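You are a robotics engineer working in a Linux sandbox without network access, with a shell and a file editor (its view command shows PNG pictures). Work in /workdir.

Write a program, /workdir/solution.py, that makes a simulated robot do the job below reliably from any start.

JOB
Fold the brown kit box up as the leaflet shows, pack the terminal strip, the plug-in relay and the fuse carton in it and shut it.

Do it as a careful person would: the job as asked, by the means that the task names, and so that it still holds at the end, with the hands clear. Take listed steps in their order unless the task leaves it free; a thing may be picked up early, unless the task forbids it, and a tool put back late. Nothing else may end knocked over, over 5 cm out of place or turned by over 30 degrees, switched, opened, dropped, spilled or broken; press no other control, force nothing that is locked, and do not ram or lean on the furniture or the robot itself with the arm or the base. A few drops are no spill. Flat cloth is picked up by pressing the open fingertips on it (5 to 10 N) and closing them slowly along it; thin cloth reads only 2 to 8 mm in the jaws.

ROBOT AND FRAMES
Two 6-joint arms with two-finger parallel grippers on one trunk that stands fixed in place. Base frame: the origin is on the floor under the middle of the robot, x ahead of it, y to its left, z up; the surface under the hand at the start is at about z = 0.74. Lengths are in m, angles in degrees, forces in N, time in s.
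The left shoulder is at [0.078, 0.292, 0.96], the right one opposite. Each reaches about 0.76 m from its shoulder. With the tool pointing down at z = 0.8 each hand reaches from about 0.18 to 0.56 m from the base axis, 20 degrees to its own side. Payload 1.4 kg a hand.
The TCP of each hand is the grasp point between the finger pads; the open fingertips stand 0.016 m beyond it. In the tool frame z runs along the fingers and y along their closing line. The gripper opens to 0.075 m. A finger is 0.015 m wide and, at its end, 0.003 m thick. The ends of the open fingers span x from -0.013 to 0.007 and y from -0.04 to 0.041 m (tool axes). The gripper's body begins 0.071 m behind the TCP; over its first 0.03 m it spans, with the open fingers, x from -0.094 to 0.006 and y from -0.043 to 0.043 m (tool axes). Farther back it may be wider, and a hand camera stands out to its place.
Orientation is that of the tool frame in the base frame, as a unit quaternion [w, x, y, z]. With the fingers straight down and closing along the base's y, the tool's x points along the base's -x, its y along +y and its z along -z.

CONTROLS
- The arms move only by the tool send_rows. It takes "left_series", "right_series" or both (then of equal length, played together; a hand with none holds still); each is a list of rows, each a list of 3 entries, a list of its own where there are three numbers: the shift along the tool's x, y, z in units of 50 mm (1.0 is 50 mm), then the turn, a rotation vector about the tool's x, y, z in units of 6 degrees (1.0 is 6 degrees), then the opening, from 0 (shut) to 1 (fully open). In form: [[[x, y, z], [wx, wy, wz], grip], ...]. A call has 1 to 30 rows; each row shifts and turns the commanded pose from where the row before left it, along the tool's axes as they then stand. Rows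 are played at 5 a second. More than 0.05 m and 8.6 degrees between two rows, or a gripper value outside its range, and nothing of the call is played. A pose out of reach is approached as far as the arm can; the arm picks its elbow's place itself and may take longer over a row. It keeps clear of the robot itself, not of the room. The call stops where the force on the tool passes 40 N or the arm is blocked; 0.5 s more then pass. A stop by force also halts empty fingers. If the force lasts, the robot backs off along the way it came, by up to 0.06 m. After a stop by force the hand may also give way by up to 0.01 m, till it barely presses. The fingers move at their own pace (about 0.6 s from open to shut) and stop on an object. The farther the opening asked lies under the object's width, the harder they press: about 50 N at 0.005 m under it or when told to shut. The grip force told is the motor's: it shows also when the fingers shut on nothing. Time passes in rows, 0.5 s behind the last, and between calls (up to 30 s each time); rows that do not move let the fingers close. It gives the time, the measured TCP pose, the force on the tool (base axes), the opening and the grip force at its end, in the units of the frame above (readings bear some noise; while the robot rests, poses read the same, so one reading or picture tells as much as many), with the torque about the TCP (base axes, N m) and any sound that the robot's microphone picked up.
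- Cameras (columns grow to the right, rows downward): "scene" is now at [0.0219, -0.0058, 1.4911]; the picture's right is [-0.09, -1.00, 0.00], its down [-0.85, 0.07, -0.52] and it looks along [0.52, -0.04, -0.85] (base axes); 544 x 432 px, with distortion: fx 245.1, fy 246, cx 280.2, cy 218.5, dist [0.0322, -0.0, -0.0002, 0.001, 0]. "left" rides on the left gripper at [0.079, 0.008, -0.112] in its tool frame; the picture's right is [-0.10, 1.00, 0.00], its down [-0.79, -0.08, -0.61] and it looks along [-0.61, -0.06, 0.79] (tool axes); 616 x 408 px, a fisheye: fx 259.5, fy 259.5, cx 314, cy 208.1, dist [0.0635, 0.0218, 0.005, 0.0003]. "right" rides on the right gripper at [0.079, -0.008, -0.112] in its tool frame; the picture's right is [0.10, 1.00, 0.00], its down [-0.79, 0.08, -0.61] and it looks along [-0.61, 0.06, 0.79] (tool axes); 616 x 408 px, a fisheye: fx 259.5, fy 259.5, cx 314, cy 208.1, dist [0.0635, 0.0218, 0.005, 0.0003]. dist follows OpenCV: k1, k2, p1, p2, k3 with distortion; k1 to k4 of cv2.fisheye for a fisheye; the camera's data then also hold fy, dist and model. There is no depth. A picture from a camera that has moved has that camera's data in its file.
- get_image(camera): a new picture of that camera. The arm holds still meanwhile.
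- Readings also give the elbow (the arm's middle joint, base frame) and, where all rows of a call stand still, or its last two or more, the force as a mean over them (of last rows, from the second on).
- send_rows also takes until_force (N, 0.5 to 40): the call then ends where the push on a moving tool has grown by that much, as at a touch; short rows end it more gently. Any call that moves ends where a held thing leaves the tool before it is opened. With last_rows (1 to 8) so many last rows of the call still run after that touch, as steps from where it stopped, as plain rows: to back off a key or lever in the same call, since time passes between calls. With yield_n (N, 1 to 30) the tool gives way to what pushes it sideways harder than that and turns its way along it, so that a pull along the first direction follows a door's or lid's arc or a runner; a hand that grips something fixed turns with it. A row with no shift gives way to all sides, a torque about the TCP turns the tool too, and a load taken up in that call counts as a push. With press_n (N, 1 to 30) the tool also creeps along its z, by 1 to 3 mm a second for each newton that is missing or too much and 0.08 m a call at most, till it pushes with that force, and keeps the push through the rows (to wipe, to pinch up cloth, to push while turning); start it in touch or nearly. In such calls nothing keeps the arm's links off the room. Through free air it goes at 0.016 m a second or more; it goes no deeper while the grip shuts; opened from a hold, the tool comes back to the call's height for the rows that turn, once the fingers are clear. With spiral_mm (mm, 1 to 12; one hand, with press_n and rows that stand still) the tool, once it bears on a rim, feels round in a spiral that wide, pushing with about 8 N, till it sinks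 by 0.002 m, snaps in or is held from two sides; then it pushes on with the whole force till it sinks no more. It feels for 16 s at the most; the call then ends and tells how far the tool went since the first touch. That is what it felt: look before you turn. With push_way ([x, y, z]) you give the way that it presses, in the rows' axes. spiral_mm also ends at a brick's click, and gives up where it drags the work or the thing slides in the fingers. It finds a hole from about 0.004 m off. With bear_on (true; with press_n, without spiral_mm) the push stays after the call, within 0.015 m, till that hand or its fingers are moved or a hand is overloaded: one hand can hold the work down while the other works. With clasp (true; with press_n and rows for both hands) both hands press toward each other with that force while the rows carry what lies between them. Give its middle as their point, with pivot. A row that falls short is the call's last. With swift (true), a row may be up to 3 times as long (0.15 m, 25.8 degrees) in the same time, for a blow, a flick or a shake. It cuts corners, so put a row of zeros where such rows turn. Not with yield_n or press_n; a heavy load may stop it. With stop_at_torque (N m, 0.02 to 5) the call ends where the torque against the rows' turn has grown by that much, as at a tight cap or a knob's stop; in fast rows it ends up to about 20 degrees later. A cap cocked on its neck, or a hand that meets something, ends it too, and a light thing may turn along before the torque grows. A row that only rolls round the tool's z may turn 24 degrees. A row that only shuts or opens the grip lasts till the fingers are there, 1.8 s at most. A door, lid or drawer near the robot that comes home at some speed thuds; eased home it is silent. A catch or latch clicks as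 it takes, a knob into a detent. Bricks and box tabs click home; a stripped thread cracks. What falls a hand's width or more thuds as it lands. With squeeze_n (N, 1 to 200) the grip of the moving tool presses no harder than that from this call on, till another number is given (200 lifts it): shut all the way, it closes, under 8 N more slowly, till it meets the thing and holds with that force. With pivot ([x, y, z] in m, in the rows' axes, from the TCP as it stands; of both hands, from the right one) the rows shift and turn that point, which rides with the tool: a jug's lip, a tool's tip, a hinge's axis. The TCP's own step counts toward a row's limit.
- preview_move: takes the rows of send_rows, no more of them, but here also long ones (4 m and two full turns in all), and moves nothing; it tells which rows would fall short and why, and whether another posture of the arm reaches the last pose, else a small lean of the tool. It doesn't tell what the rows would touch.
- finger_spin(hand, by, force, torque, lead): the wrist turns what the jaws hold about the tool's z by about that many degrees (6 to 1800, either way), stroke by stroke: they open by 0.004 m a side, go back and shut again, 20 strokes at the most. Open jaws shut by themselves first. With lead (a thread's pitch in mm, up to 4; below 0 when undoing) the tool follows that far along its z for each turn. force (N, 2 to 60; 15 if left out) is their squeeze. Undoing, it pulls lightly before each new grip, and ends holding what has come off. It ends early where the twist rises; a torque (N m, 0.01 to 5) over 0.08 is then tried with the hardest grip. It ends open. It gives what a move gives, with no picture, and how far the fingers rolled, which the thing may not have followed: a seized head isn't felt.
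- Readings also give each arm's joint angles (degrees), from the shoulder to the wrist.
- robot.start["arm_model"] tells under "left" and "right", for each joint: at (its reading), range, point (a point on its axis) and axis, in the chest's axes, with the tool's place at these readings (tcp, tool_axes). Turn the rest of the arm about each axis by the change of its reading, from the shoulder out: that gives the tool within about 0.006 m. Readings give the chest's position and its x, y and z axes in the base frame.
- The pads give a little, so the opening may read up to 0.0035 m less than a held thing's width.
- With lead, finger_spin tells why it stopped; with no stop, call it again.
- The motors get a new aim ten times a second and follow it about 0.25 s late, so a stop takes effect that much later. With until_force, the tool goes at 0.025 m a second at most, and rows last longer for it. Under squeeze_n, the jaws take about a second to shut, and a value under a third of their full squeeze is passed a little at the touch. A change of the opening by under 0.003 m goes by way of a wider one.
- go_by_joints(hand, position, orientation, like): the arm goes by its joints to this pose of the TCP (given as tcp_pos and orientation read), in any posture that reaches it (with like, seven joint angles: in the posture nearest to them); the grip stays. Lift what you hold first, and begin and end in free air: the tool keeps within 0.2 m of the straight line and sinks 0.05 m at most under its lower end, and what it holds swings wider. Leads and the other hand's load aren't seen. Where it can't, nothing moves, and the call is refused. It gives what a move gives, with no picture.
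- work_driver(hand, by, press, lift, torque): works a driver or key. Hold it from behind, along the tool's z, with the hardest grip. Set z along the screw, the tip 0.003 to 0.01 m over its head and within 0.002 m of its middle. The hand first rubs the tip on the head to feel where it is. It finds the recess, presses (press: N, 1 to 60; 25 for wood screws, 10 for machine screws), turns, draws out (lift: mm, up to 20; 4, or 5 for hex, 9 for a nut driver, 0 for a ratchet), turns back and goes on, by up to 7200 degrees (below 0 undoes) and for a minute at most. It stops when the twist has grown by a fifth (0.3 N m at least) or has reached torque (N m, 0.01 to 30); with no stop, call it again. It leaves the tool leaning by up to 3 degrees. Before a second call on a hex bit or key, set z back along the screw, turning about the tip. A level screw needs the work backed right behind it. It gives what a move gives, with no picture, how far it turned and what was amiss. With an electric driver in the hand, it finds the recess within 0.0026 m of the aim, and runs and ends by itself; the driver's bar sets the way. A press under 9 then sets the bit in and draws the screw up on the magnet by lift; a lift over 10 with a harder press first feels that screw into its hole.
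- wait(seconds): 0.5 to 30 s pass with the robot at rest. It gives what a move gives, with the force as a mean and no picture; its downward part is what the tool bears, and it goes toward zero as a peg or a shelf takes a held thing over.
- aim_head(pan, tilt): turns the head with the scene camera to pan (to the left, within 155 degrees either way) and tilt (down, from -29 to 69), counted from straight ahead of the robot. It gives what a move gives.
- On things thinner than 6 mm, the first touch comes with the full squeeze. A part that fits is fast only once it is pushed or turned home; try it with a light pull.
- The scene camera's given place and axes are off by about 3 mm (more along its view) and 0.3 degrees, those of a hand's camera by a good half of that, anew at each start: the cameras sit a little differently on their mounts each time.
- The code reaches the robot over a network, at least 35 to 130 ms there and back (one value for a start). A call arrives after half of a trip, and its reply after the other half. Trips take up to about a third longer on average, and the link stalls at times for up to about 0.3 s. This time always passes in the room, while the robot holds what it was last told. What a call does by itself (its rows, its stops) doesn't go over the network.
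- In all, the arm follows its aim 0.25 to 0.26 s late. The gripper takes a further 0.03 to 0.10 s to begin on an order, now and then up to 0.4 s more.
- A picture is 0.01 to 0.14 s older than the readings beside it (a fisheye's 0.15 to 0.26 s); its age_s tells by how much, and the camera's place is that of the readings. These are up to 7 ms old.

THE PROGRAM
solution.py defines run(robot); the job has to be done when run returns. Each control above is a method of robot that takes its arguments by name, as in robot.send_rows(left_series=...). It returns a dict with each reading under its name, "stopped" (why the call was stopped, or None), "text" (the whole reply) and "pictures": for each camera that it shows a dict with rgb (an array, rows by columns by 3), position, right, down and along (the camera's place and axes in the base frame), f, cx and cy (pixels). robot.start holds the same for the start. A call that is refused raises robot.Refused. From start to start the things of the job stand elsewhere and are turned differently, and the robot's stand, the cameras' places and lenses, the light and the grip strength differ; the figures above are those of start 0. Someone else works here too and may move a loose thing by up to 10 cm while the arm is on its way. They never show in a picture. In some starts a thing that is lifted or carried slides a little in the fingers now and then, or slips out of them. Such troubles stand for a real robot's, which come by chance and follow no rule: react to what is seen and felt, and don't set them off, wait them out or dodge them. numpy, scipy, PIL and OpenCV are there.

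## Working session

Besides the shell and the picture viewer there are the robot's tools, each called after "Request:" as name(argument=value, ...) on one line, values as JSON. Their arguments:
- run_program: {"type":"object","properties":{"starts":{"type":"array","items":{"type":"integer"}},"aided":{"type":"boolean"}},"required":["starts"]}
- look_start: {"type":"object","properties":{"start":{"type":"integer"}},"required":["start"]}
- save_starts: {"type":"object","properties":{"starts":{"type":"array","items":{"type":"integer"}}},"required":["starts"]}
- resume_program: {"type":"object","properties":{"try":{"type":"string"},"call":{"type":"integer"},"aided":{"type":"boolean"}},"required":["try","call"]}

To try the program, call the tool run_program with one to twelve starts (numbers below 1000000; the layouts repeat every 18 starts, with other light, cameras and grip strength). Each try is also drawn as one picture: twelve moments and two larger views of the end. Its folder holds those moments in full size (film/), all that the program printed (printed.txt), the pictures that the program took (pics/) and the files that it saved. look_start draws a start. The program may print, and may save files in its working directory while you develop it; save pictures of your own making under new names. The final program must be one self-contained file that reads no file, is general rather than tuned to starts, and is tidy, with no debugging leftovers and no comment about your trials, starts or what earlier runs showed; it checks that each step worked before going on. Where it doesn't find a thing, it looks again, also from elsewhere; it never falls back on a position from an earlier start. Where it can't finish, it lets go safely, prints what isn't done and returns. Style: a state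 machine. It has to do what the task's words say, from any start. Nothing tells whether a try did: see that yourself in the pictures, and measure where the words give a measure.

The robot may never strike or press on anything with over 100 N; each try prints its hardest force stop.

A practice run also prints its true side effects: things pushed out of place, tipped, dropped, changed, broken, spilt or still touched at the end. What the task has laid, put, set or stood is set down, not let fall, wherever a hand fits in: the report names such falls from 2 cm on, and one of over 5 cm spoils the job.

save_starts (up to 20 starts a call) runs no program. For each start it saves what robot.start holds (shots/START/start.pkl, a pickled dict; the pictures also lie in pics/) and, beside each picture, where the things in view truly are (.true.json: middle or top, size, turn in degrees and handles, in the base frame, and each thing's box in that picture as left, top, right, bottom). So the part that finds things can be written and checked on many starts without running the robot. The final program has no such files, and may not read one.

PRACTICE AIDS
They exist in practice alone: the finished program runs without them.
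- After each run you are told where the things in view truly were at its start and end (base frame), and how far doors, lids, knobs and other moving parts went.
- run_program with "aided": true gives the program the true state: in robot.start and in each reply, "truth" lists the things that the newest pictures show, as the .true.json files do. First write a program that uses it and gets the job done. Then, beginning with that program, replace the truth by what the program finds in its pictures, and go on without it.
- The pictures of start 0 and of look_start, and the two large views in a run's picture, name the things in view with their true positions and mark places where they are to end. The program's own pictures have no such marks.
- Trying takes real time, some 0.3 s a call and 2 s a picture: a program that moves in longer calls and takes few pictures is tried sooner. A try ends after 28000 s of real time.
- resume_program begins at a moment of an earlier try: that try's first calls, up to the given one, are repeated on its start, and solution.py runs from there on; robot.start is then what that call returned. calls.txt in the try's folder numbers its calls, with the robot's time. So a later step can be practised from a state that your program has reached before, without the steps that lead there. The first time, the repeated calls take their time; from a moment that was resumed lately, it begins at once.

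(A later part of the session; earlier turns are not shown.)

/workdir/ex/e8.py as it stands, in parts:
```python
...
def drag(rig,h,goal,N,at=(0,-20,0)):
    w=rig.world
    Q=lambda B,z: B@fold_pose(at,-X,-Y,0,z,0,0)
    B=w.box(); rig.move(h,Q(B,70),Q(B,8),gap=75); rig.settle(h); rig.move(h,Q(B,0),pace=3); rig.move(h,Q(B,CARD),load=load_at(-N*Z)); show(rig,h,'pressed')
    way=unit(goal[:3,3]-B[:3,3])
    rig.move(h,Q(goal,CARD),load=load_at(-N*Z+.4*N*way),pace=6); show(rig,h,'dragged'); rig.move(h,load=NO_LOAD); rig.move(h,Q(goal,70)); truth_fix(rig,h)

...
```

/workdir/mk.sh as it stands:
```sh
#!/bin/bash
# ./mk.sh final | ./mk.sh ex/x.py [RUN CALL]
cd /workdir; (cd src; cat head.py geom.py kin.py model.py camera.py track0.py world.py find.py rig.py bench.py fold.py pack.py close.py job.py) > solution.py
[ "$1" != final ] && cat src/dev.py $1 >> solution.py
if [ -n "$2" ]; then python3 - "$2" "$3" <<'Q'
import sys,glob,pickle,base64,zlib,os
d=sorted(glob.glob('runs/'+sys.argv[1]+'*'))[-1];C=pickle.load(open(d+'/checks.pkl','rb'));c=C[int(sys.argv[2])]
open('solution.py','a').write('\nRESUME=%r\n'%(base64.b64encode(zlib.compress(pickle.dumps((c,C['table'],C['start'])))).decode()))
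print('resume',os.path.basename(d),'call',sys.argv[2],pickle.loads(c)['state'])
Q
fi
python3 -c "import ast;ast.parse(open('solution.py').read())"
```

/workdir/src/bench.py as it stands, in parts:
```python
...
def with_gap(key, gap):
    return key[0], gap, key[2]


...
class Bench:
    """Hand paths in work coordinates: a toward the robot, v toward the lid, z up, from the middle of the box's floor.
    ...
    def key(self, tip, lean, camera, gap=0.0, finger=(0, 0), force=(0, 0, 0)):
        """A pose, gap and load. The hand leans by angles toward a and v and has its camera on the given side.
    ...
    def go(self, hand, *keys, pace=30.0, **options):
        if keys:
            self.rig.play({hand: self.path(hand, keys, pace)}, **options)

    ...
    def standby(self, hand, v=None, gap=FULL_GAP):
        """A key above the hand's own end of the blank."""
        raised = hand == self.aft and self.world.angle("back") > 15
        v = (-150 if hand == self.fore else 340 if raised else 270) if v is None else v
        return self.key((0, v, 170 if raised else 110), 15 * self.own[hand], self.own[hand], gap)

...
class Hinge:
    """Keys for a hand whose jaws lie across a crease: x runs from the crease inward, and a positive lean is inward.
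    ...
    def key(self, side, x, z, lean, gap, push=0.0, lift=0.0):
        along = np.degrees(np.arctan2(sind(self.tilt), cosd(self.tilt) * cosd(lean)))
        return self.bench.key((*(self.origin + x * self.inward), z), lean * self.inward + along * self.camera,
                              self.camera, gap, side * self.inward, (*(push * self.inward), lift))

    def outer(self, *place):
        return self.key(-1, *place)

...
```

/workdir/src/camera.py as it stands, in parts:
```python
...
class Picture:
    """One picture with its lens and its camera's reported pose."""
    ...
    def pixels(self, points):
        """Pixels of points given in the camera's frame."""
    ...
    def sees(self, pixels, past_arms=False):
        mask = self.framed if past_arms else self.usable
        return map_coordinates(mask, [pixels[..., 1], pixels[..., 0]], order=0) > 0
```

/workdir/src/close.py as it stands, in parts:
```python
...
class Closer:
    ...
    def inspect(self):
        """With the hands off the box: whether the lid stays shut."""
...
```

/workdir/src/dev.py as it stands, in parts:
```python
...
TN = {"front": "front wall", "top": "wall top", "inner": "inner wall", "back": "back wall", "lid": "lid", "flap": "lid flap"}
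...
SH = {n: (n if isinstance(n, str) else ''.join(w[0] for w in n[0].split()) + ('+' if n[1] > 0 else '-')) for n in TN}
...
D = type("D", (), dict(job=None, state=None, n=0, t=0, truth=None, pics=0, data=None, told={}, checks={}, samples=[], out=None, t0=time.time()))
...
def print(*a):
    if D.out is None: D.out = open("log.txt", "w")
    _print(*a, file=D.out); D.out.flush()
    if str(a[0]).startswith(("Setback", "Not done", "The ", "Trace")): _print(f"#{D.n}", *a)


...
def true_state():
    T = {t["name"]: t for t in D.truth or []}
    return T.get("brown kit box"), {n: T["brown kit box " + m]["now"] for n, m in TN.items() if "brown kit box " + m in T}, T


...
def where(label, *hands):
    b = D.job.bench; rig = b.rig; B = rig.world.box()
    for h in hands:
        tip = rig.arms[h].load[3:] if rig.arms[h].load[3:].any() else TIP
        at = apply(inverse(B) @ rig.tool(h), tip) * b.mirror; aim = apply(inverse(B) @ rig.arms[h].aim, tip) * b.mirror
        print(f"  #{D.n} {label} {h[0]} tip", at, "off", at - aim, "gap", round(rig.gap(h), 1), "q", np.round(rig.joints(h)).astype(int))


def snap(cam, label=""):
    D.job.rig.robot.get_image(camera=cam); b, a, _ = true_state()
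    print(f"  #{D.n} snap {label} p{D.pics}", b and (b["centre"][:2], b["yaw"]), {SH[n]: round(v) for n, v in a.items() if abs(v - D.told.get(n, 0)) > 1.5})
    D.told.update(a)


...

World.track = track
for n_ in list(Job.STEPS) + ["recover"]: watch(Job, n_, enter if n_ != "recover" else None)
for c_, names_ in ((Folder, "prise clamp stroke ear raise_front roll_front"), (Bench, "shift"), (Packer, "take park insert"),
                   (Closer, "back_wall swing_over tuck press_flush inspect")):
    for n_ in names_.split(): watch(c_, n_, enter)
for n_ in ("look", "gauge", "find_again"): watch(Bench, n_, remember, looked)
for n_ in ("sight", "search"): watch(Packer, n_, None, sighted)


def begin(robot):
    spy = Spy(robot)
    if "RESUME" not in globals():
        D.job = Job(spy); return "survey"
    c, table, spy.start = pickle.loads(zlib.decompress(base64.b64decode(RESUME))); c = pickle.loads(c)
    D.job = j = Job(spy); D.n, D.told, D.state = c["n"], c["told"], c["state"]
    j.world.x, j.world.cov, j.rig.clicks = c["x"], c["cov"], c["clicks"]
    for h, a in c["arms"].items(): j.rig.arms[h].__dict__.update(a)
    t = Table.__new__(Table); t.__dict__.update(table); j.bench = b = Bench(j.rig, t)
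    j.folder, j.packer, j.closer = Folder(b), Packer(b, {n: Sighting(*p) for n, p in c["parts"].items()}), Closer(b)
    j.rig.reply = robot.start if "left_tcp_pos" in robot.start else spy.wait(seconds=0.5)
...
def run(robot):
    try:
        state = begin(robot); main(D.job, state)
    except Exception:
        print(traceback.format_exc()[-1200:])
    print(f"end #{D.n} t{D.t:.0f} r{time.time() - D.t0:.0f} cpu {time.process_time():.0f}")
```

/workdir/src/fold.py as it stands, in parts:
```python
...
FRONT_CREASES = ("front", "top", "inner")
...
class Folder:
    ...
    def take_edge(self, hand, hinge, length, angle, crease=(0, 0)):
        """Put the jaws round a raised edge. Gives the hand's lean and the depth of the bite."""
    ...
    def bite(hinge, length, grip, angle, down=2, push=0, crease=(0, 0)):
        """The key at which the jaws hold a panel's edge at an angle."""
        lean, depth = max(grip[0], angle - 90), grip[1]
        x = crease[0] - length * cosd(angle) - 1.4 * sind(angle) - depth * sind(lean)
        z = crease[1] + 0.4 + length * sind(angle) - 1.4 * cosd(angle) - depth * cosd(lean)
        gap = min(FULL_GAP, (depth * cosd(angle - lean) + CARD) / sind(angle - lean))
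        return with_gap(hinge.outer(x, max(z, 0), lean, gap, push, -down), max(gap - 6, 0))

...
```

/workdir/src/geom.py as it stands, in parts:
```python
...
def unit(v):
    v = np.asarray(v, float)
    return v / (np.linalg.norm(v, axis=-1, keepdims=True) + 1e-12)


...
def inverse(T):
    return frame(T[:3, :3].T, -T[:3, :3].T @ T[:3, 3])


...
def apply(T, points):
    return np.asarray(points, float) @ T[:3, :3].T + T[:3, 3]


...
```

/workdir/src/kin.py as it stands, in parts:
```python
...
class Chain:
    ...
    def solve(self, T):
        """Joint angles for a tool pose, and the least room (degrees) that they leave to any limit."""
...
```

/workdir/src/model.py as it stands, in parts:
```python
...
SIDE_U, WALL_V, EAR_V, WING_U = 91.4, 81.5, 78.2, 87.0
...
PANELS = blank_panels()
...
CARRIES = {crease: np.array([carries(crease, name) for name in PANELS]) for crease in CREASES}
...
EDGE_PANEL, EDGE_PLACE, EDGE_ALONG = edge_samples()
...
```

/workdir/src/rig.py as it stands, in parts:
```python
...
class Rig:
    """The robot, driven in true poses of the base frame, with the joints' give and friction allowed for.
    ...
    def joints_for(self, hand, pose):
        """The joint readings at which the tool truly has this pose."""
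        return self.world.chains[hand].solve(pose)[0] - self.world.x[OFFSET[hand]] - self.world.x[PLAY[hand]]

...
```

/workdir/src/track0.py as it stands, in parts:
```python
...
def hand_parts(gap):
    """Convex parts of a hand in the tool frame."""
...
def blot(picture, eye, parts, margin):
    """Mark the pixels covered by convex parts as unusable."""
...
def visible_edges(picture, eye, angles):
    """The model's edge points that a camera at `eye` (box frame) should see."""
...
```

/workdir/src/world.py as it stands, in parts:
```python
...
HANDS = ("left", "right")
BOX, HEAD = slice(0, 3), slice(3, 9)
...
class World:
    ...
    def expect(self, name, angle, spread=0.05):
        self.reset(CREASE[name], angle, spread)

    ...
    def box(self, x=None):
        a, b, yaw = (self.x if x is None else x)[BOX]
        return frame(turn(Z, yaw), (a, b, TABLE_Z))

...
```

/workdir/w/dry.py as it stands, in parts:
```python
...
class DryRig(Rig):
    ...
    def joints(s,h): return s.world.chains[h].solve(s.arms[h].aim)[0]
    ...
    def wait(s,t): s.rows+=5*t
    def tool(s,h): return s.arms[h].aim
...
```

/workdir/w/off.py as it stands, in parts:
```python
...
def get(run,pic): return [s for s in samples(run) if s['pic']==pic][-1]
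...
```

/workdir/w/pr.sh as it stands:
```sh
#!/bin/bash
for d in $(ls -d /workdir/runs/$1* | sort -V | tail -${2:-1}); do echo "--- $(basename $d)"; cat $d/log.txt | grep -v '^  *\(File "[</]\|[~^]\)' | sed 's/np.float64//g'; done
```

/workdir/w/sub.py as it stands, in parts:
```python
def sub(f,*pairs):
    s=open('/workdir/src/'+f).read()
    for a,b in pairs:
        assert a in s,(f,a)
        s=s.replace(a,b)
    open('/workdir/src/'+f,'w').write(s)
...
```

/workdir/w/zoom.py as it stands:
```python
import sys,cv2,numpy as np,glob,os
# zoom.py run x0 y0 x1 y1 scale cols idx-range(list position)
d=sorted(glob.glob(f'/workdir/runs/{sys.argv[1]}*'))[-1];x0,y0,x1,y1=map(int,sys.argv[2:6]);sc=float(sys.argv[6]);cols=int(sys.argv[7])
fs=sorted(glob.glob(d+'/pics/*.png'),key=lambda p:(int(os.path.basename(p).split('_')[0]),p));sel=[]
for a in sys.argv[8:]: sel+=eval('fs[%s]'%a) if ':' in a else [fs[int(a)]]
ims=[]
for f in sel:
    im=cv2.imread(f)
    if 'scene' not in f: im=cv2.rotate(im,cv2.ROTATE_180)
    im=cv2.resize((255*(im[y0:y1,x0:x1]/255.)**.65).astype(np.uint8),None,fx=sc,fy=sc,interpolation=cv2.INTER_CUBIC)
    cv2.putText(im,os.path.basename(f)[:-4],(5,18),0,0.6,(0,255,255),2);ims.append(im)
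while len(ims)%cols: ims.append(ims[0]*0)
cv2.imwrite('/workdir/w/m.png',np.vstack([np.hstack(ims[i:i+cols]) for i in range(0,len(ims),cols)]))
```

```bash
cd /workdir; cat > w/v7.py <<'Q'
exec(open('/workdir/w/off.py').read())
s=get('064_start1',30);st=s['start']
class R: start=st
rig=Rig(R);w=rig.world;w.x[BOX]=[380,50,180]
b=Bench(rig,type('T',(),dict(near_edge=200)))
P={}
for hand in HANDS:
    for gap in (0,75):
        p=Picture(dict(s['data'],rgb=np.zeros((408,616,3))));blot(p,w.mounts[hand],hand_parts(gap),4);P[hand,gap]=p
def sens(hand,key,ang,n):
    p=P[hand,key[1]];eye=inverse(w.box())@key[0]@w.mounts[hand]
    e=visible_edges(p,eye,ang);back=inverse(eye)
    at=p.pixels(apply(back,e['points']));seen=p.sees(at)&CARRIES[n][EDGE_PANEL[e['k']]]
    parent,(u,v),axis,_=PANELS[n];F=e['frames'][parent]
    m=np.radians(np.cross(F[:3,:3]@axis,e['points']-apply(F,[u,v,1.4])))*4
    t=unit(p.pixels(apply(back,e['points']+e['along']))-at);d=p.pixels(apply(back,e['points']+m))-at
    d=abs(d[:,0]*t[:,1]-d[:,1]*t[:,0])
    return np.sum(np.minimum(d/2,1)[seen]**2)
N,Fr=b.near,-b.near
up={('side',1):88,('side',-1):88};ears={**up,**{(e,s):88 for e in('front ear','back ear') for s in(1,-1)}}
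lock={**ears,'front':89.5,'top':80,'inner':99};wings={**lock,('wing',1):93,('wing',-1):93}
def C(base,n,*a): return [({**base,n:x},n) for x in a]
cases={'sideF':(b.fore,[352,408],C({},('side',Fr),8,16,48,88)),'sideN':(b.fore,[408,436],C({('side',Fr):88},('side',N),8,25,70,88)),
'wingF':(b.aft,[352,408],C(lock,('wing',Fr),8,18,48,92)),'wingN':(b.aft,[408,436],C({**lock,('wing',Fr):92},('wing',N),8,30,70,94)),
'flap':(b.aft,[408],C(wings,'flap',8,16,34,52)),
'fe':(b.fore,[380],C(up,('front ear',Fr),85)+C(ears,('front ear',N),85)),
'be':(b.aft,[380,408],C(ears,('back ear',Fr),88)+C(ears,('back ear',N),92)+C(wings,('back ear',Fr),88)+C(wings,('back ear',N),92)),
'top':(b.fore,[380],C(ears,'top',6,14)+[({**ears,'front':50,'top':19,'inner':3},n) for n in FRONT_CREASES]+[({**ears,'front':52,'top':52,'inner':58},n) for n in FRONT_CREASES]),
'lid':(b.fore,[408],C({**wings,'back':88,'flap':85},'lid',84,89,94)),'lidA':(b.aft,[408],C({**wings,'back':88,'flap':85},'lid',84,89,94))}
if __name__=='__main__':
 for name in sys.argv[1:]:
    hand,xs,cs=cases[name];own=b.own[hand];res=[]
    v0={'sid':60,'win':220,'fla':300,'fe':100,'be':100,'top':150,'lid':40}[name[:3]]
    for a,dv,z,lean,cam in product((-50,0,50),(-30,30,90),(90,),(0,22),(0,1)):
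        tip=(a,own[1]*(v0+dv),z);c=own if cam==0 else unit(A+0.3*own)
        ease=99
        for x in xs:
            w.x[0]=x;k=b.key(tip,lean*own,c,0);ease=min(ease,rig.ease(hand,k[0]))
        if ease<4: continue
        r=[sens(hand,k,ang,n) for ang,n in cs];res.append((len(r)/sum(1/(x+.1) for x in r),tip,lean,cam,ease,r))
    print(name)
    for r in sorted(res,reverse=True)[:5]: print('  ',tuple(map(int,r[1])),r[2],r[3],'ease %.0f'%r[4],np.round(r[5]).astype(int))
    k=b.standby(hand);print('   standby',np.round([sens(hand,with_gap(k,75),ang,n) for ang,n in cs]),np.round([sens(hand,with_gap(k,0),ang,n) for ang,n in cs]))
Q
export OMP_NUM_THREADS=1; python3 w/v7.py sideF sideN wingF wingN flap > w/o1.txt & python3 w/v7.py fe be top lid lidA > w/o2.txt; wait; cat w/o1.txt w/o2.txt
```

```text
sideF
   (0, -30, 90) 0 0 ease 28 [25 13 11 50]
   (0, -90, 90) 22 0 ease 45 [30 18  7 44]
   (-50, -30, 90) 22 0 ease 39 [15  6 27 44]
   (-50, -90, 90) 22 0 ease 39 [13  6 24 40]
   (0, -90, 90) 0 0 ease 33 [20  9  9 42]
   standby [ 9.  5.  6. 15.] [15.  8.  8. 45.]
sideN
   (0, -30, 90) 22 0 ease 42 [41 14 41 50]
   (-50, -30, 90) 0 0 ease 10 [40 15 29 50]
   (-50, -30, 90) 22 0 ease 34 [43 24 17 44]
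   (-50, -90, 90) 22 0 ease 34 [41 19 16 44]
   (0, -90, 90) 22 0 ease 42 [32 11 34 47]
   standby [ 9.  2. 15. 15.] [15.  3. 27. 34.]
wingF
   (0, 190, 90) 22 0 ease 45 [14  7  4 23]
   (50, 250, 90) 22 0 ease 40 [15 10  3 21]
   (0, 250, 90) 22 0 ease 41 [11  7  2 22]
   (0, 250, 90) 0 0 ease 36 [ 6  3  5 24]
   (0, 190, 90) 0 0 ease 33 [ 7  3  5 25]
   standby [ 6.  4.  3. 19.] [ 6.  4.  3. 22.]
wingN
   (-50, 190, 90) 22 0 ease 34 [19  6  8 21]
   (50, 250, 90) 22 1 ease 41 [ 3 14 26 26]
   (-50, 250, 90) 22 0 ease 33 [15  5  7 20]
   (0, 250, 90) 22 0 ease 40 [12  4 15 22]
   (50, 310, 90) 0 1 ease 37 [ 3 11 26 25]
   standby [ 6.  2. 15. 16.] [ 7.  2. 15. 22.]
flap
   (0, 270, 90) 22 1 ease 38 [10 17 31 31]
   (50, 270, 90) 22 1 ease 43 [ 9 18 30 31]
   (50, 270, 90) 0 0 ease 41 [ 9 19 29 31]
   (-50, 270, 90) 0 0 ease 31 [ 9 18 30 33]
   (0, 270, 90) 0 0 ease 37 [ 9 18 29 29]
   standby [18.  1. 28. 29.] [18.  1. 28. 29.]
fe
   (0, -130, 90) 0 0 ease 38 [17 18]
   (-50, -130, 90) 0 1 ease 29 [14 20]
   (-50, -190, 90) 0 1 ease 31 [16 16]
   (0, -70, 90) 22 1 ease 46 [12 22]
   (0, -70, 90) 0 0 ease 35 [15 15]
   standby [12. 13.] [13. 14.]
be
   (0, 70, 90) 22 0 ease 45 [12 18 12 18]
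   (-50, 190, 90) 0 1 ease 21 [11 14 11 14]
   (0, 130, 90) 0 0 ease 28 [ 9 15  9 15]
   (0, 70, 90) 0 0 ease 21 [ 8 14  8 14]
   (50, 70, 90) 0 0 ease 28 [ 7 14  7 14]
   standby [2. 3. 2. 3.] [0. 0. 0. 0.]
top
   (-50, -180, 90) 0 1 ease 31 [11 25 66 32 25 81 10  9]
   (50, -120, 90) 22 0 ease 49 [16  8 46 35 32 44 15 14]
   (-50, -120, 90) 0 0 ease 32 [13 30 66 32 26 88 10  7]
   (50, -120, 90) 0 0 ease 41 [14 31 68 34 28 83  9  7]
   (-50, -120, 90) 22 0 ease 42 [15  7 42 30 28 48 14 13]
   standby [35.  5. 72. 30. 28. 50.  2.  1.] [35.  5. 68. 26. 24. 56.  7.  6.]
lid
   (0, -10, 90) 0 0 ease 26 [71 73 59]
   (0, -70, 90) 22 0 ease 46 [105  65  43]
   (50, -10, 90) 0 0 ease 32 [70 62 56]
   (50, -70, 90) 22 0 ease 51 [94 75 39]
   (0, -130, 90) 22 0 ease 44 [87 68 40]
   standby [44. 26.  1.] [74. 43. 34.]
lidA
   (-50, 130, 90) 22 1 ease 34 [72 68 79]
   (-50, 130, 90) 0 1 ease 12 [63 70 80]
   (0, 10, 90) 22 0 ease 39 [68 60 78]
   (50, 10, 90) 22 0 ease 48 [64 65 74]
   (-50, 70, 90) 22 1 ease 25 [63 56 62]
   standby [ 6.  4. 42.] [0. 0. 1.]
```

```bash
cd /workdir; grep -h -A2 "prise" runs/064_start{1,8}/log.txt | grep gauge | sed 's/.*err \[[^]]*\]//' | grep -o "[sw][+-] [0-9]*(" | tr -d '(' | tr '\n' ' '; cat > ex/b1.py <<'Q'
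FIX=True
def main(job,state):
    b,f,w=job.bench,job.folder,job.world
    name=("side",-b.near);hand=b.fore
    snap(hand);angle=true_state()[1][name];w.expect(name,angle,.3)
    hinge=Hinge(b,(-SIDE_U,-30),A,b.own[hand],20)
    grip=f.take_edge(hand,hinge,48,angle);print(grip);where("edge",hand);snap(hand)
    peak=30+4.5*grip[1]
    for a in [*np.arange(angle+5,peak,8),peak]:
        b.go(hand,f.bite(hinge,48,grip,a),pace=6);where(f"a{a:.0f}",hand);print('     F',job.rig.reply[hand+'_force'],job.rig.reply[hand+'_gripper_force'],'truth' in job.rig.reply, len(job.rig.reply.get('pictures',[])));snap(hand)
    job.rig.wait(3)
    b.go(hand,with_gap(f.bite(hinge,48,grip,peak*.63),40),hinge.outer(-50,75,-10,45),pace=9);snap(hand)
Q
./mk.sh ex/b1.py 064_start13 138
```

```text
s- 10 s- 11 s- 16 s+ 10 s+ 16 s- 88 w- 14 w- 17 w- 21 w+ 14 w+ 29 s- 8 s- 10 s- 12 s- 13 s- 26 s+ 10 s+ 13 s+ 16 w- 15 w- 19 w+ 13 resume 064_start13 call 138 sides
```

Request:
resume_program(try="064_start13", call=138, aided=true)

```text
start 13: the program ran to its end; ended at 220 s after 34 calls; force stops 0; side effects: none; picture: runs/065_start13/film.png
truly, at the start (base frame, m): brown kit box middle [0.357, 0.029, 0.741], turned -148.0 degrees; terminal strip middle [0.541, 0.273, 0.75], turned -151.0 degrees; brown kit box inside top [0.358, 0.028, 0.743], turned -148.0 degrees; plug-in relay middle [0.394, 0.4, 0.75], turned 94.0 degrees; fuse carton middle [0.639, -0.394, 0.75], turned 8.0 degrees; brown kit box inner wall middle [0.272, 0.165, 0.741], turned to 0.0 degrees (shut 90.0, open 0.0); brown kit box wall top middle [0.286, 0.142, 0.741], turned to -0.0 degrees (shut 90.0, open 0.0); brown kit box left front ear middle [0.398, 0.181, 0.741], turned to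 -0.0 degrees (shut 90.0, open 0.0); brown kit box right side middle [0.258, -0.032, 0.741], turned to 0.0 degrees (shut 90.0, open 0.0); brown kit box front wall middle [0.301, 0.119, 0.741], turned to -0.0 degrees (shut 90.0, open 0.0); brown kit box right back ear middle [0.314, -0.121, 0.741], turned to 0.0 degrees (shut 90.0, open 0.0); brown kit box right front ear middle [0.202, 0.059, 0.741], turned to -0.0 degrees (shut 90.0, open 0.0); brown kit box back wall middle [0.413, -0.061, 0.741], turned to -0.0 degrees (shut 90.0, open 0.0); brown kit box left side middle [0.455, 0.09, 0.741], turned to 0.0 degrees (shut 90.0, open 0.0); brown kit box right lid wing middle [0.378, -0.205, 0.741], turned to 0.0 degrees (shut 90.0, open 0.0); brown kit box lid middle [0.466, -0.146, 0.741], turned to 0.0 degrees (shut 90.0, open 0.0)
truly, at the end (base frame, m): brown kit box middle [0.321, 0.05, 0.742], turned -171.0 degrees; terminal strip middle [0.276, 0.443, 0.75], turned -150.0 degrees; brown kit box inside top [0.321, 0.048, 0.743], turned -171.0 degrees; fuse carton middle [0.394, -0.452, 0.75], turned -23.0 degrees; brown kit box left side middle [0.435, 0.068, 0.744], turned to 6.8 degrees (shut 90.0, open 0.0); brown kit box left front ear middle [0.417, 0.174, 0.744], turned to 0.1 degrees (shut 90.0, open 0.0); brown kit box lid flap middle [0.369, -0.249, 0.742], turned to 0.2 degrees (shut 90.0, open 0.0); brown kit box lid middle [0.354, -0.154, 0.741], turned to 0.0 degrees (shut 90.0, open 0.0); brown kit box left back ear middle [0.451, -0.036, 0.744], turned to 0.2 degrees (shut 90.0, open 0.0); brown kit box right lid wing middle [0.25, -0.174, 0.742], turned to 0.2 degrees (shut 90.0, open 0.0); brown kit box front wall middle [0.304, 0.154,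 0.742], turned to 0.2 degrees (shut 90.0, open 0.0); brown kit box left lid wing middle [0.458, -0.14, 0.742], turned to 0.5 degrees (shut 90.0, open 0.0); brown kit box wall top middle [0.299, 0.181, 0.742], turned to -0.0 degrees (shut 90.0, open 0.0); brown kit box inner wall middle [0.295, 0.208, 0.742], turned to -0.0 degrees (shut 90.0, open 0.0); brown kit box back wall middle [0.338, -0.055, 0.742], turned to -0.0 degrees (shut 90.0, open 0.0); brown kit box right back ear middle [0.224, -0.073, 0.742], turned to 0.1 degrees (shut 90.0, open 0.0)
truly, parts that move: brown kit box inner wall turns from 90 (shut) to 0 (open) degrees: 0 at the start, 0 to 0 on the way, -0 at the end; brown kit box wall top turns from 90 (shut) to 0 (open) degrees: -0 at the start, -0 to -0 on the way, -0 at the end; brown kit box left front ear turns from 90 (shut) to 0 (open) degrees: -0 at the start, -0 to 0.1 on the way, 0.1 at the end; brown kit box right side turns from 90 (shut) to 0 (open) degrees: 0 at the start, 0 to 0.1 on the way, 0.1 at the end; brown kit box front wall turns from 90 (shut) to 0 (open) degrees: -0 at the start, -0 to 0.2 on the way, 0.2 at the end; brown kit box right back ear turns from 90 (shut) to 0 (open) degrees: 0 at the start, 0 to 0.1 on the way, 0.1 at the end; brown kit box right front ear turns from 90 (shut) to 0 (open) degrees: -0 at the start, -0 to -0 on the way, 0 at the end; brown kit box back wall turns from 90 (shut) to 0 (open) degrees: -0 at the start, -0 to 0.8 on the way, -0 at the end
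```

```bash
cd /workdir; w/pr.sh 065 | cut -c1-170
```

```text
--- 065_start13
  #139 snap  p1 ([0.339, 0.051], -176.0) {}
  #146 p2 look l 1.00 box 339,51,-176 err [19.8 -5.  -1.4]
((-20.0), (7.9026890050106795))
  #152 edge l tip [-153.6  -23.7    2.3] off [-17.3   6.3  -0.4] gap 23.8 q [ 21  80  25  84  64 -66]
  #153 snap  p3 ([0.335, 0.052], -175.0) {'s-': 7}
  #154 a14 l tip [-155.9  -21.3    0.7] off [-20.2   8.7  -5.1] gap 10.6 q [ 21  84  18  86  64 -66]
     F [-0.1, 0.7, 4.6] 0.1 True 0
  #155 snap  p4 ([0.347, 0.056], -178.0) {'s-': 3}
  #156 a22 l tip [-154.6  -21.9    2.2] off [-20.9   8.1 -10. ] gap 7.3 q [ 21  83  20  85  64 -66]
     F [-0.3, -0.1, 0.9] 0.6 True 0
  #157 snap  p5 ([0.349, 0.057], -179.0) {}
  #158 a30 l tip [-154.6  -20.8    1.9] off [-23.6   9.2 -16.4] gap 7.3 q [ 21  83  19  85  64 -66]
     F [0.1, -0.1, 3.4] 0.1 True 0
  #159 snap  p6 ([0.349, 0.057], -179.0) {}
  #160 a38 l tip [-152.3  -19.3    2.6] off [-24.9  10.7 -21.4] gap 2.5 q [ 21  82  21  84  64 -66]
     F [-2.5, 0.9, 0.4] 1.0 True 0
  #161 snap  p7 ([0.345, 0.055], -178.0) {}
  #162 a46 l tip [-135.6  -26.9   22.6] off [-12.5   3.1  -6.5] gap 2.2 q [ 21  76  29  85  64 -66]
     F [4.4, -1.9, -0.5] 0.1 True 0
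  #163 snap  p8 ([0.321, 0.05], -171.0) {'s-': 7}
  #164 a54 l tip [-121.7  -31.9   31.5] off [-3.6 -1.9 -2.1] gap 0.0 q [ 21  73  35  84  64 -66]
     F [-3.5, 1.2, 0.5] 40.9 True 0
  #165 snap  p9 ([0.321, 0.05], -171.0) {}
  #166 a62 l tip [-112.1  -31.8   30.6] off [ 0.4 -1.8 -6.6] gap 0.0 q [ 22  71  39  83  64 -65]
     F [2.1, 1.2, 0.0] 40.8 True 0
  #167 snap  p10 ([0.321, 0.05], -171.0) {}
  #168 a66 l tip [-102.8  -36.5   29.1] off [ 7.1 -6.5 -9.6] gap 0.0 q [ 22  70  41  84  64 -65]
     F [-1.7, 1.0, -1.2] 40.7 True 0
  #169 snap  p11 ([0.321, 0.05], -171.0) {}
  #172 snap  p12 ([0.321, 0.05], -171.0) {}
end #172 t220 r254 cpu 1
```

```bash
cd /workdir; ls runs/065_start13/pics | grep png | tr '\n' ' '; python3 w/zoom.py 065_start13 158 60 458 300 1.7 3 -11:-5
```

```text
166_left.png 167_left.png 175_left.png 183_left.png 185_left.png 187_left.png 189_left.png 191_left.png 193_left.png 196_left.png 198_left.png 200_left.png 203_left.png 
```

View /workdir/w/m.png

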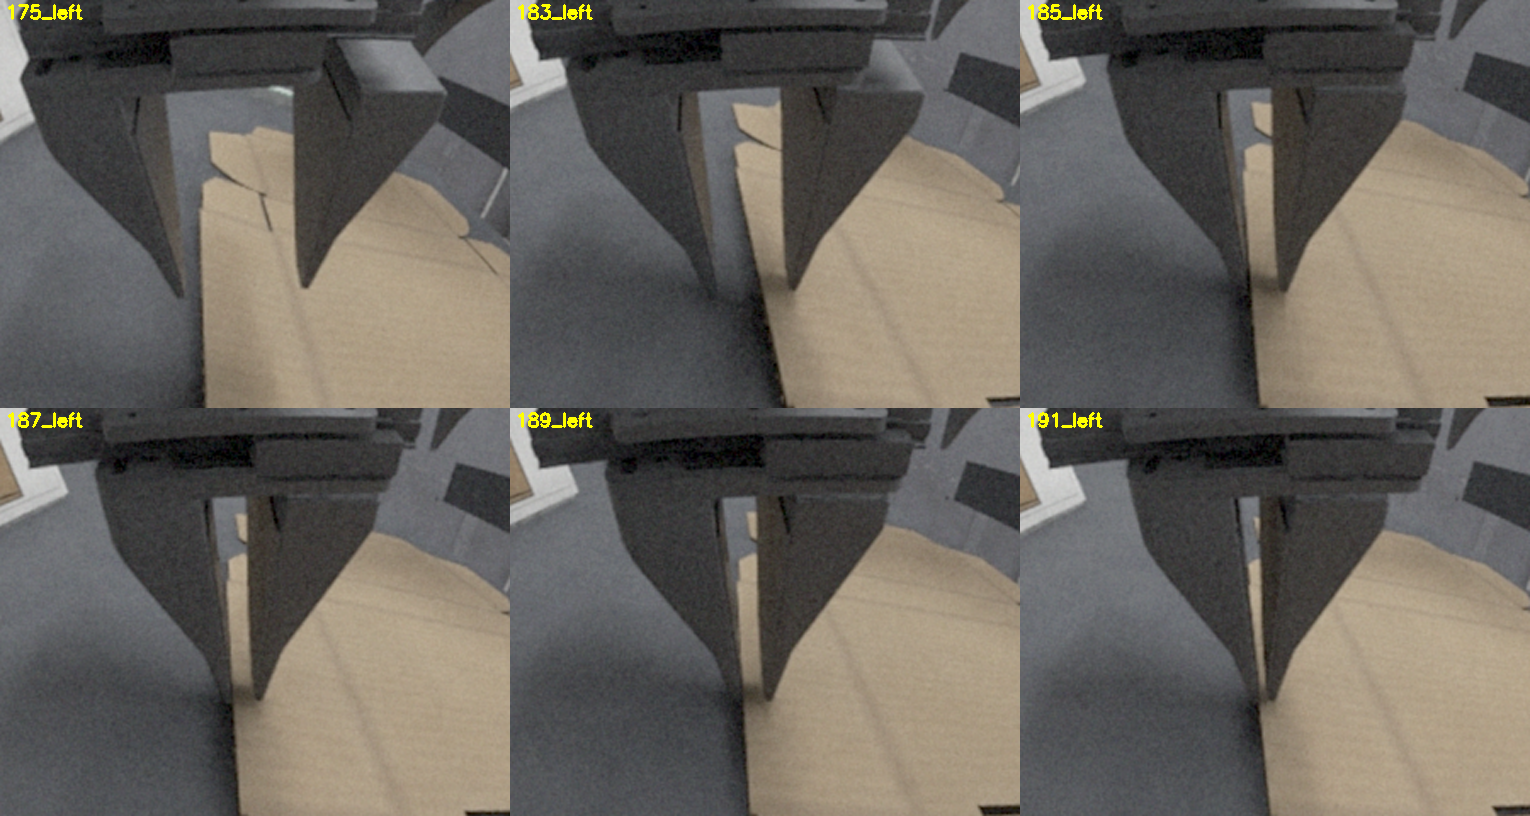

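```bash
cd /workdir; cat w/sub.py; python3 - <<'Q'
exec(open('w/sub.py').read())
sub('dev' if False else 'src/dev.py',('''World.track = track
''','''World.track = track
D.calls = []
_note = Rig.note


def note(self, reply):
    _note(self, reply)
    T = {t["name"]: t for t in reply.get("truth") or []}
    import inspect
    rec = dict(n=D.n, t=D.t, where=[f.function for f in inspect.stack(0)[1:7] if f.function not in ("g", "play", "<lambda>")][:3], box=self.world.box(), near=D.job.bench and D.job.bench.near,
               true={SH[n]: T["brown kit box " + m]["now"] for n, m in TN.items() if "brown kit box " + m in T}, tbox=T.get("brown kit box"), stop=reply.get("stopped"), heard=reply.get("heard"))
    for h, a in self.arms.items():
        rec[h] = dict(aim=a.aim, load=a.load, gapcmd=a.gap, way=a.way.copy(), drag=a.drag.copy(), tool=self.tool(h), gap=self.gap(h), force=reply[h + "_force"],
                      grip=reply[h + "_gripper_force"], q=self.joints(h), qaim=self.joints_for(h, a.aim), qcmd=self.world.chains[h].solve(a.command)[0])
    D.calls.append(rec)


Rig.note = note
'''),('''    print(f"end #{D.n}''','''    pickle.dump(D.calls, open("calls.pkl", "wb"))
    print(f"end #{D.n}'''))
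Q
cat > w/calls.py <<'Q'
import pickle,sys,glob,numpy as np
np.set_printoptions(suppress=True, linewidth=250, precision=1)
d=sorted(glob.glob('/workdir/runs/'+sys.argv[1]+'*'))[-1];C=pickle.load(open(d+'/calls.pkl','rb'));a,b=int(sys.argv[2]),int(sys.argv[3]);opt=sys.argv[4] if len(sys.argv)>4 else ''
last=None;told={}
f=lambda v,p=0:','.join(f'{x:.{p}f}' for x in v)
for c in C:
    if a<=c['n']<=b and (c['where'][0]!='wait' or c['where'][1]!='picture'):
        out=''
        for h in('left','right'):
            r=c[h]
            if last and np.allclose(r['qcmd'],last[h]['qcmd'],atol=1e-3) and r['gapcmd']==last[h]['gapcmd'] and not (opt.count('a') or c['where'][0]=='wait' and r['load'][:3].any()): continue
            tip=np.r_[r['load'][3:] if r['load'][3:].any() else [0,0,16],1];B=np.linalg.inv(c['box']);m=np.array([c['near'] or 1,1,1])
            at=(B@r['tool']@tip)[:3]*m;aim=(B@r['aim']@tip)[:3]*m
            out+=f" {h[0]} [{f(at)}] off[{f(at-aim)}] g{r['gap']:.0f}/{r['grip']:.0f} F[{f(B[:3,:3]@np.array(r['force'])*m)}]"
            if 'q' in opt: out+=f" q[{f(r['q'])}] dq[{f(r['q']-r['qaim'],1)}] c[{f(r['qcmd']-r['qaim'],1)}]"
        ch={k:round(v) for k,v in c['true'].items() if abs(v-told.get(k,0))>1.5};told.update(ch)
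        print(f"#{c['n']} {'<'.join(w[:7] for w in c['where'][:2] if w!='go')}{out}",' '.join(f'{k}={v}' for k,v in ch.items()),c['heard'] or '',(c['stop'] or '')[:50])
    last=c
Q
./mk.sh ex/b1.py 064_start13 138
```

```text
def sub(f,*pairs):
    s=open('/workdir/src/'+f).read()
    for a,b in pairs:
        assert a in s,(f,a)
        s=s.replace(a,b)
    open('/workdir/src/'+f,'w').write(s)
def between(f,a,b,new):
    s=open('/workdir/src/'+f).read(); i=s.index(a); j=s.index(b,i) if b else len(s)
    open('/workdir/src/'+f,'w').write(s[:i]+new+s[j:])
resume 064_start13 call 138 sidesTraceback (most recent call last):
  File "<stdin>", line 2, in <module>
  File "<string>", line 2, in sub
FileNotFoundError: [Errno 2] No such file or directory: '/workdir/src/src/dev.py'
```

Request:
resume_program(try="064_start13", call=138, aided=true)

```text
start 13: the program ran to its end; ended at 220 s after 34 calls; force stops 0; side effects: none; picture: runs/066_start13/film.png
truly, at the start (base frame, m): brown kit box middle [0.357, 0.029, 0.741], turned -148.0 degrees; terminal strip middle [0.541, 0.273, 0.75], turned -151.0 degrees; brown kit box inside top [0.358, 0.028, 0.743], turned -148.0 degrees; plug-in relay middle [0.394, 0.4, 0.75], turned 94.0 degrees; fuse carton middle [0.639, -0.394, 0.75], turned 8.0 degrees; brown kit box inner wall middle [0.272, 0.165, 0.741], turned to 0.0 degrees (shut 90.0, open 0.0); brown kit box wall top middle [0.286, 0.142, 0.741], turned to -0.0 degrees (shut 90.0, open 0.0); brown kit box left front ear middle [0.398, 0.181, 0.741], turned to -0.0 degrees (shut 90.0, open 0.0); brown kit box right side middle [0.258, -0.032, 0.741], turned to 0.0 degrees (shut 90.0, open 0.0); brown kit box front wall middle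 [0.301, 0.119, 0.741], turned to -0.0 degrees (shut 90.0, open 0.0); brown kit box right back ear middle [0.314, -0.121, 0.741], turned to 0.0 degrees (shut 90.0, open 0.0); brown kit box right front ear middle [0.202, 0.059, 0.741], turned to -0.0 degrees (shut 90.0, open 0.0); brown kit box back wall middle [0.413, -0.061, 0.741], turned to -0.0 degrees (shut 90.0, open 0.0); brown kit box left side middle [0.455, 0.09, 0.741], turned to 0.0 degrees (shut 90.0, open 0.0); brown kit box right lid wing middle [0.378, -0.205, 0.741], turned to 0.0 degrees (shut 90.0, open 0.0); brown kit box lid middle [0.466, -0.146, 0.741], turned to 0.0 degrees (shut 90.0, open 0.0)
truly, at the end (base frame, m): brown kit box middle [0.334, 0.054, 0.742], turned -175.0 degrees; terminal strip middle [0.276, 0.443, 0.75], turned -150.0 degrees; brown kit box inside top [0.334, 0.052, 0.743], turned -175.0 degrees; fuse carton middle [0.394, -0.452, 0.75], turned -23.0 degrees; brown kit box left side middle [0.449, 0.063, 0.745], turned to 8.1 degrees (shut 90.0, open 0.0); brown kit box left front ear middle [0.441, 0.17, 0.745], turned to 0.0 degrees (shut 90.0, open 0.0); brown kit box lid flap middle [0.358, -0.248, 0.742], turned to 0.2 degrees (shut 90.0, open 0.0); brown kit box lid middle [0.35, -0.152, 0.741], turned to 0.0 degrees (shut 90.0, open 0.0); brown kit box front wall middle [0.326, 0.159, 0.742], turned to -0.0 degrees (shut 90.0, open 0.0); brown kit box left back ear middle [0.457, -0.042, 0.745], turned to 0.2 degrees (shut 90.0, open 0.0); brown kit box wall top middle [0.324, 0.187, 0.742], turned to -0.0 degrees (shut 90.0, open 0.0); brown kit box right lid wing middle [0.245, -0.163, 0.742], turned to 0.2 degrees (shut 90.0, open 0.0); brown kit box left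 lid wing middle [0.456, -0.147, 0.742], turned to 0.6 degrees (shut 90.0, open 0.0); brown kit box inner wall middle [0.321, 0.213, 0.742], turned to -0.0 degrees (shut 90.0, open 0.0); brown kit box back wall middle [0.342, -0.052, 0.742], turned to -0.0 degrees (shut 90.0, open 0.0); brown kit box right back ear middle [0.227, -0.06, 0.742], turned to 0.1 degrees (shut 90.0, open 0.0)
truly, parts that move: brown kit box inner wall turns from 90 (shut) to 0 (open) degrees: 0 at the start, 0 to 0 on the way, -0 at the end; brown kit box wall top turns from 90 (shut) to 0 (open) degrees: -0 at the start, -0 to -0 on the way, -0 at the end; brown kit box left front ear turns from 90 (shut) to 0 (open) degrees: -0 at the start, -0 to -0 on the way, 0 at the end; brown kit box right side turns from 90 (shut) to 0 (open) degrees: 0 at the start, 0 to 0.1 on the way, 0.1 at the end; brown kit box front wall turns from 90 (shut) to 0 (open) degrees: -0 at the start, -0 to 0.1 on the way, -0 at the end; brown kit box right back ear turns from 90 (shut) to 0 (open) degrees: 0 at the start, 0 to 0.1 on the way, 0.1 at the end; brown kit box right front ear turns from 90 (shut) to 0 (open) degrees: -0 at the start, -0 to -0 on the way, -0 at the end; brown kit box back wall turns from 90 (shut) to 0 (open) degrees: -0 at the start, -0 to 0.4 on the way, -0 at the end
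```

```bash
cd /workdir; python3 w/calls.py 066 0 158 q; cat src/kin.py
```

```text
# ---------------------------------------------------------------- the arm's kinematics

JOINTS = [0, 1, 3, 4, 5, 6]
FINGER_REACH = 16.0
FULL_GAP = 75.0


class Chain:
    """Forward and inverse kinematics of one arm, from the robot's own description."""

    def __init__(self, start, hand):
        model = start["arm_model"][hand]
        chest = 1000 * np.array(start["chest position"])
        self.side = 1 if hand == "left" else -1
        self.at = np.array(model["at"])[JOINTS]
        self.limits = np.array(model["range"])[JOINTS]
        self.points = 1000 * np.array(model["point"])[JOINTS] + chest
        self.axes = unit(np.array(model["axis"])[JOINTS])
        u, _, vt = np.linalg.svd(np.array(model["tool_axes"]).T)
        self.tool = frame(u @ vt, 1000 * np.array(model["tcp"]) + chest)
        points, _, tool = self.links([0, 0, 90, 0, 90, 0])
        self.column = np.array([*points[0][:2], points[1][2]])
        self.shoulder_offset = points[1][0] - points[0][0]
        self.upper = points[2][2] - points[1][2]
        fore = points[3] - points[2]
        self.fore, self.fore_bend = np.hypot(fore[0], fore[2]), np.degrees(np.arctan2(fore[2], fore[0]))
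        self.wrist_offset = points[4][0] - points[3][0]
        self.wrist = apply(inverse(tool), [points[4][0], points[5][1], points[5][2]])

    def links(self, q):
        """Joint points, joint axes and the tool's pose at joint angles q."""
        T, points, axes = np.eye(4), [], []
        for point, axis, angle in zip(self.points, self.axes, q - self.at):
            points.append(apply(T, point))
            axes.append(T[:3, :3] @ axis)
            T = T @ about(point, axis, angle)
        return np.array(points), np.array(axes), T @ self.tool

    def solve(self, T):
        """Joint angles for a tool pose, and the least room (degrees) that they leave to any limit."""
        w = apply(T, self.wrist) - self.column
        yaw = np.degrees(np.arctan2(w[1], w[0]))
        R = turn(Z, -yaw) @ T[:3, :3]
        swing = np.degrees(np.arcsin(np.clip(R[1, 2], -1, 1)))
        pitch = np.degrees(np.arctan2(-R[2, 2], R[0, 2]))
        rest = turn(Z, -swing) @ turn(Y, -pitch) @ R
        roll = np.degrees(np.arctan2(rest[2, 1], rest[1, 1]))
        out = np.hypot(w[0], w[1]) - self.shoulder_offset - self.wrist_offset * cosd(pitch)
        up = w[2] + self.wrist_offset * sind(pitch)
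        c = (out ** 2 + up ** 2 - self.upper ** 2 - self.fore ** 2) / (2 * self.upper * self.fore)
        bend = np.degrees(np.arccos(np.clip(c, -1, 1)))
        lean = np.degrees(np.arctan2(out, up) - np.arctan2(self.fore * sind(bend), self.upper + self.fore * cosd(bend)))
        elbow = bend + self.fore_bend
        q = np.array([-self.side * yaw, lean, elbow, pitch - lean - elbow + 90, 90 + self.side * swing, -self.side * roll])
        room = min((q - self.limits[:, 0]).min(), (self.limits[:, 1] - q).min(), bend - 10 - 200 * max(c - 1, 0))
        return q, room

Traceback (most recent call last):
  File "/workdir/w/calls.py", line 3, in <module>
    d=sorted(glob.glob('/workdir/runs/'+sys.argv[1]+'*'))[-1];C=pickle.load(open(d+'/calls.pkl','rb'));a,b=int(sys.argv[2]),int(sys.argv[3]);opt=sys.argv[4] if len(sys.argv)>4 else ''
                                                                            ~~~~^^^^^^^^^^^^^^^^^^^^^
FileNotFoundError: [Errno 2] No such file or directory: '/workdir/runs/066_start13/calls.pkl'
```

```bash
cd /workdir; python3 - <<'Q'
exec(open('w/sub.py').read())
sub('dev.py',('''World.track = track
''','''World.track = track
D.calls = []
_note = Rig.note


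def note(self, reply):
    _note(self, reply)
    T = {t["name"]: t for t in reply.get("truth") or []}
    import sys
    f, names = sys._getframe(1), []
    while f and len(names) < 4:
        names += [f.f_code.co_name] * (f.f_code.co_name not in ("g", "play", "<lambda>", "go", "go_both")); f = f.f_back
    rec = dict(n=D.n, t=D.t, where=names, box=self.world.box(), near=D.job.bench and D.job.bench.near,
               true={SH[n]: T["brown kit box " + m]["now"] for n, m in TN.items() if "brown kit box " + m in T}, tbox=T.get("brown kit box"), stop=reply.get("stopped"), heard=reply.get("heard"))
    for h, a in self.arms.items():
        rec[h] = dict(aim=a.aim, load=a.load, gapcmd=a.gap, way=a.way.copy(), drag=a.drag.copy(), tool=self.tool(h), gap=self.gap(h), force=reply[h + "_force"],
                      grip=reply[h + "_gripper_force"], q=self.joints(h), qaim=self.joints_for(h, a.aim), qcmd=self.world.chains[h].solve(a.command)[0])
    D.calls.append(rec)


Rig.note = note
'''),('''    print(f"end #{D.n}''','''    pickle.dump(D.calls, open("calls.pkl", "wb"))
    print(f"end #{D.n}'''))
Q
./mk.sh ex/b1.py 064_start13 138; grep -c calls.pkl solution.py
```

```text
resume 064_start13 call 138 sides
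1
```

Request:
resume_program(try="064_start13", call=138, aided=true)

```text
start 13: the program ran to its end; ended at 220 s after 34 calls; force stops 0; side effects: none; picture: runs/067_start13/film.png
truly, at the start (base frame, m): brown kit box middle [0.357, 0.029, 0.741], turned -148.0 degrees; terminal strip middle [0.541, 0.273, 0.75], turned -151.0 degrees; brown kit box inside top [0.358, 0.028, 0.743], turned -148.0 degrees; plug-in relay middle [0.394, 0.4, 0.75], turned 94.0 degrees; fuse carton middle [0.639, -0.394, 0.75], turned 8.0 degrees; brown kit box inner wall middle [0.272, 0.165, 0.741], turned to 0.0 degrees (shut 90.0, open 0.0); brown kit box wall top middle [0.286, 0.142, 0.741], turned to -0.0 degrees (shut 90.0, open 0.0); brown kit box left front ear middle [0.398, 0.181, 0.741], turned to -0.0 degrees (shut 90.0, open 0.0); brown kit box right side middle [0.258, -0.032, 0.741], turned to 0.0 degrees (shut 90.0, open 0.0); brown kit box front wall middle [0.301, 0.119, 0.741], turned to -0.0 degrees (shut 90.0, open 0.0); brown kit box right back ear middle [0.314, -0.121, 0.741], turned to 0.0 degrees (shut 90.0, open 0.0); brown kit box right front ear middle [0.202, 0.059, 0.741], turned to -0.0 degrees (shut 90.0, open 0.0); brown kit box back wall middle [0.413, -0.061, 0.741], turned to -0.0 degrees (shut 90.0, open 0.0); brown kit box left side middle [0.455, 0.09, 0.741], turned to 0.0 degrees (shut 90.0, open 0.0); brown kit box right lid wing middle [0.378, -0.205, 0.741], turned to 0.0 degrees (shut 90.0, open 0.0); brown kit box lid middle [0.466, -0.146, 0.741], turned to 0.0 degrees (shut 90.0, open 0.0)
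truly, at the end (base frame, m): brown kit box middle [0.346, 0.056, 0.741], turned -177.0 degrees; terminal strip middle [0.276, 0.443, 0.75], turned -150.0 degrees; brown kit box inside top [0.346, 0.055, 0.743], turned -177.0 degrees; fuse carton middle [0.394, -0.452, 0.75], turned -23.0 degrees; brown kit box left side middle [0.461, 0.061, 0.744], turned to 6.9 degrees (shut 90.0, open 0.0); brown kit box left front ear middle [0.456, 0.169, 0.744], turned to 0.0 degrees (shut 90.0, open 0.0); brown kit box lid flap middle [0.359, -0.246, 0.742], turned to 0.2 degrees (shut 90.0, open 0.0); brown kit box lid middle [0.355, -0.15, 0.741], turned to -0.0 degrees (shut 90.0, open 0.0); brown kit box front wall middle [0.341, 0.162, 0.742], turned to 0.1 degrees (shut 90.0, open 0.0); brown kit box left back ear middle [0.465, -0.044, 0.744], turned to 0.2 degrees (shut 90.0, open 0.0); brown kit box right lid wing middle [0.249, -0.157, 0.742], turned to 0.2 degrees (shut 90.0, open 0.0); brown kit box wall top middle [0.34, 0.189, 0.742], turned to -0.0 degrees (shut 90.0, open 0.0); brown kit box left lid wing middle [0.46, -0.148, 0.742], turned to 0.5 degrees (shut 90.0, open 0.0); brown kit box inner wall middle [0.339, 0.216, 0.742], turned to -0.0 degrees (shut 90.0, open 0.0); brown kit box back wall middle [0.35, -0.049, 0.741], turned to 0.0 degrees (shut 90.0, open 0.0); brown kit box right back ear middle [0.235, -0.054, 0.742], turned to 0.1 degrees (shut 90.0, open 0.0)
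truly, parts that move: brown kit box inner wall turns from 90 (shut) to 0 (open) degrees: 0 at the start, 0 to 0 on the way, -0 at the end; brown kit box wall top turns from 90 (shut) to 0 (open) degrees: -0 at the start, -0 to -0 on the way, -0 at the end; brown kit box left front ear turns from 90 (shut) to 0 (open) degrees: -0 at the start, -0 to -0 on the way, 0 at the end; brown kit box right side turns from 90 (shut) to 0 (open) degrees: 0 at the start, 0 to 0.1 on the way, 0.1 at the end; brown kit box front wall turns from 90 (shut) to 0 (open) degrees: -0 at the start, -0 to 0.1 on the way, 0.1 at the end; brown kit box right back ear turns from 90 (shut) to 0 (open) degrees: 0 at the start, 0 to 0.1 on the way, 0.1 at the end; brown kit box right front ear turns from 90 (shut) to 0 (open) degrees: -0 at the start, -0 to -0 on the way, -0 at the end; brown kit box back wall turns from 90 (shut) to 0 (open) degrees: -0 at the start, -0 to 0.6 on the way, 0 at the end
```

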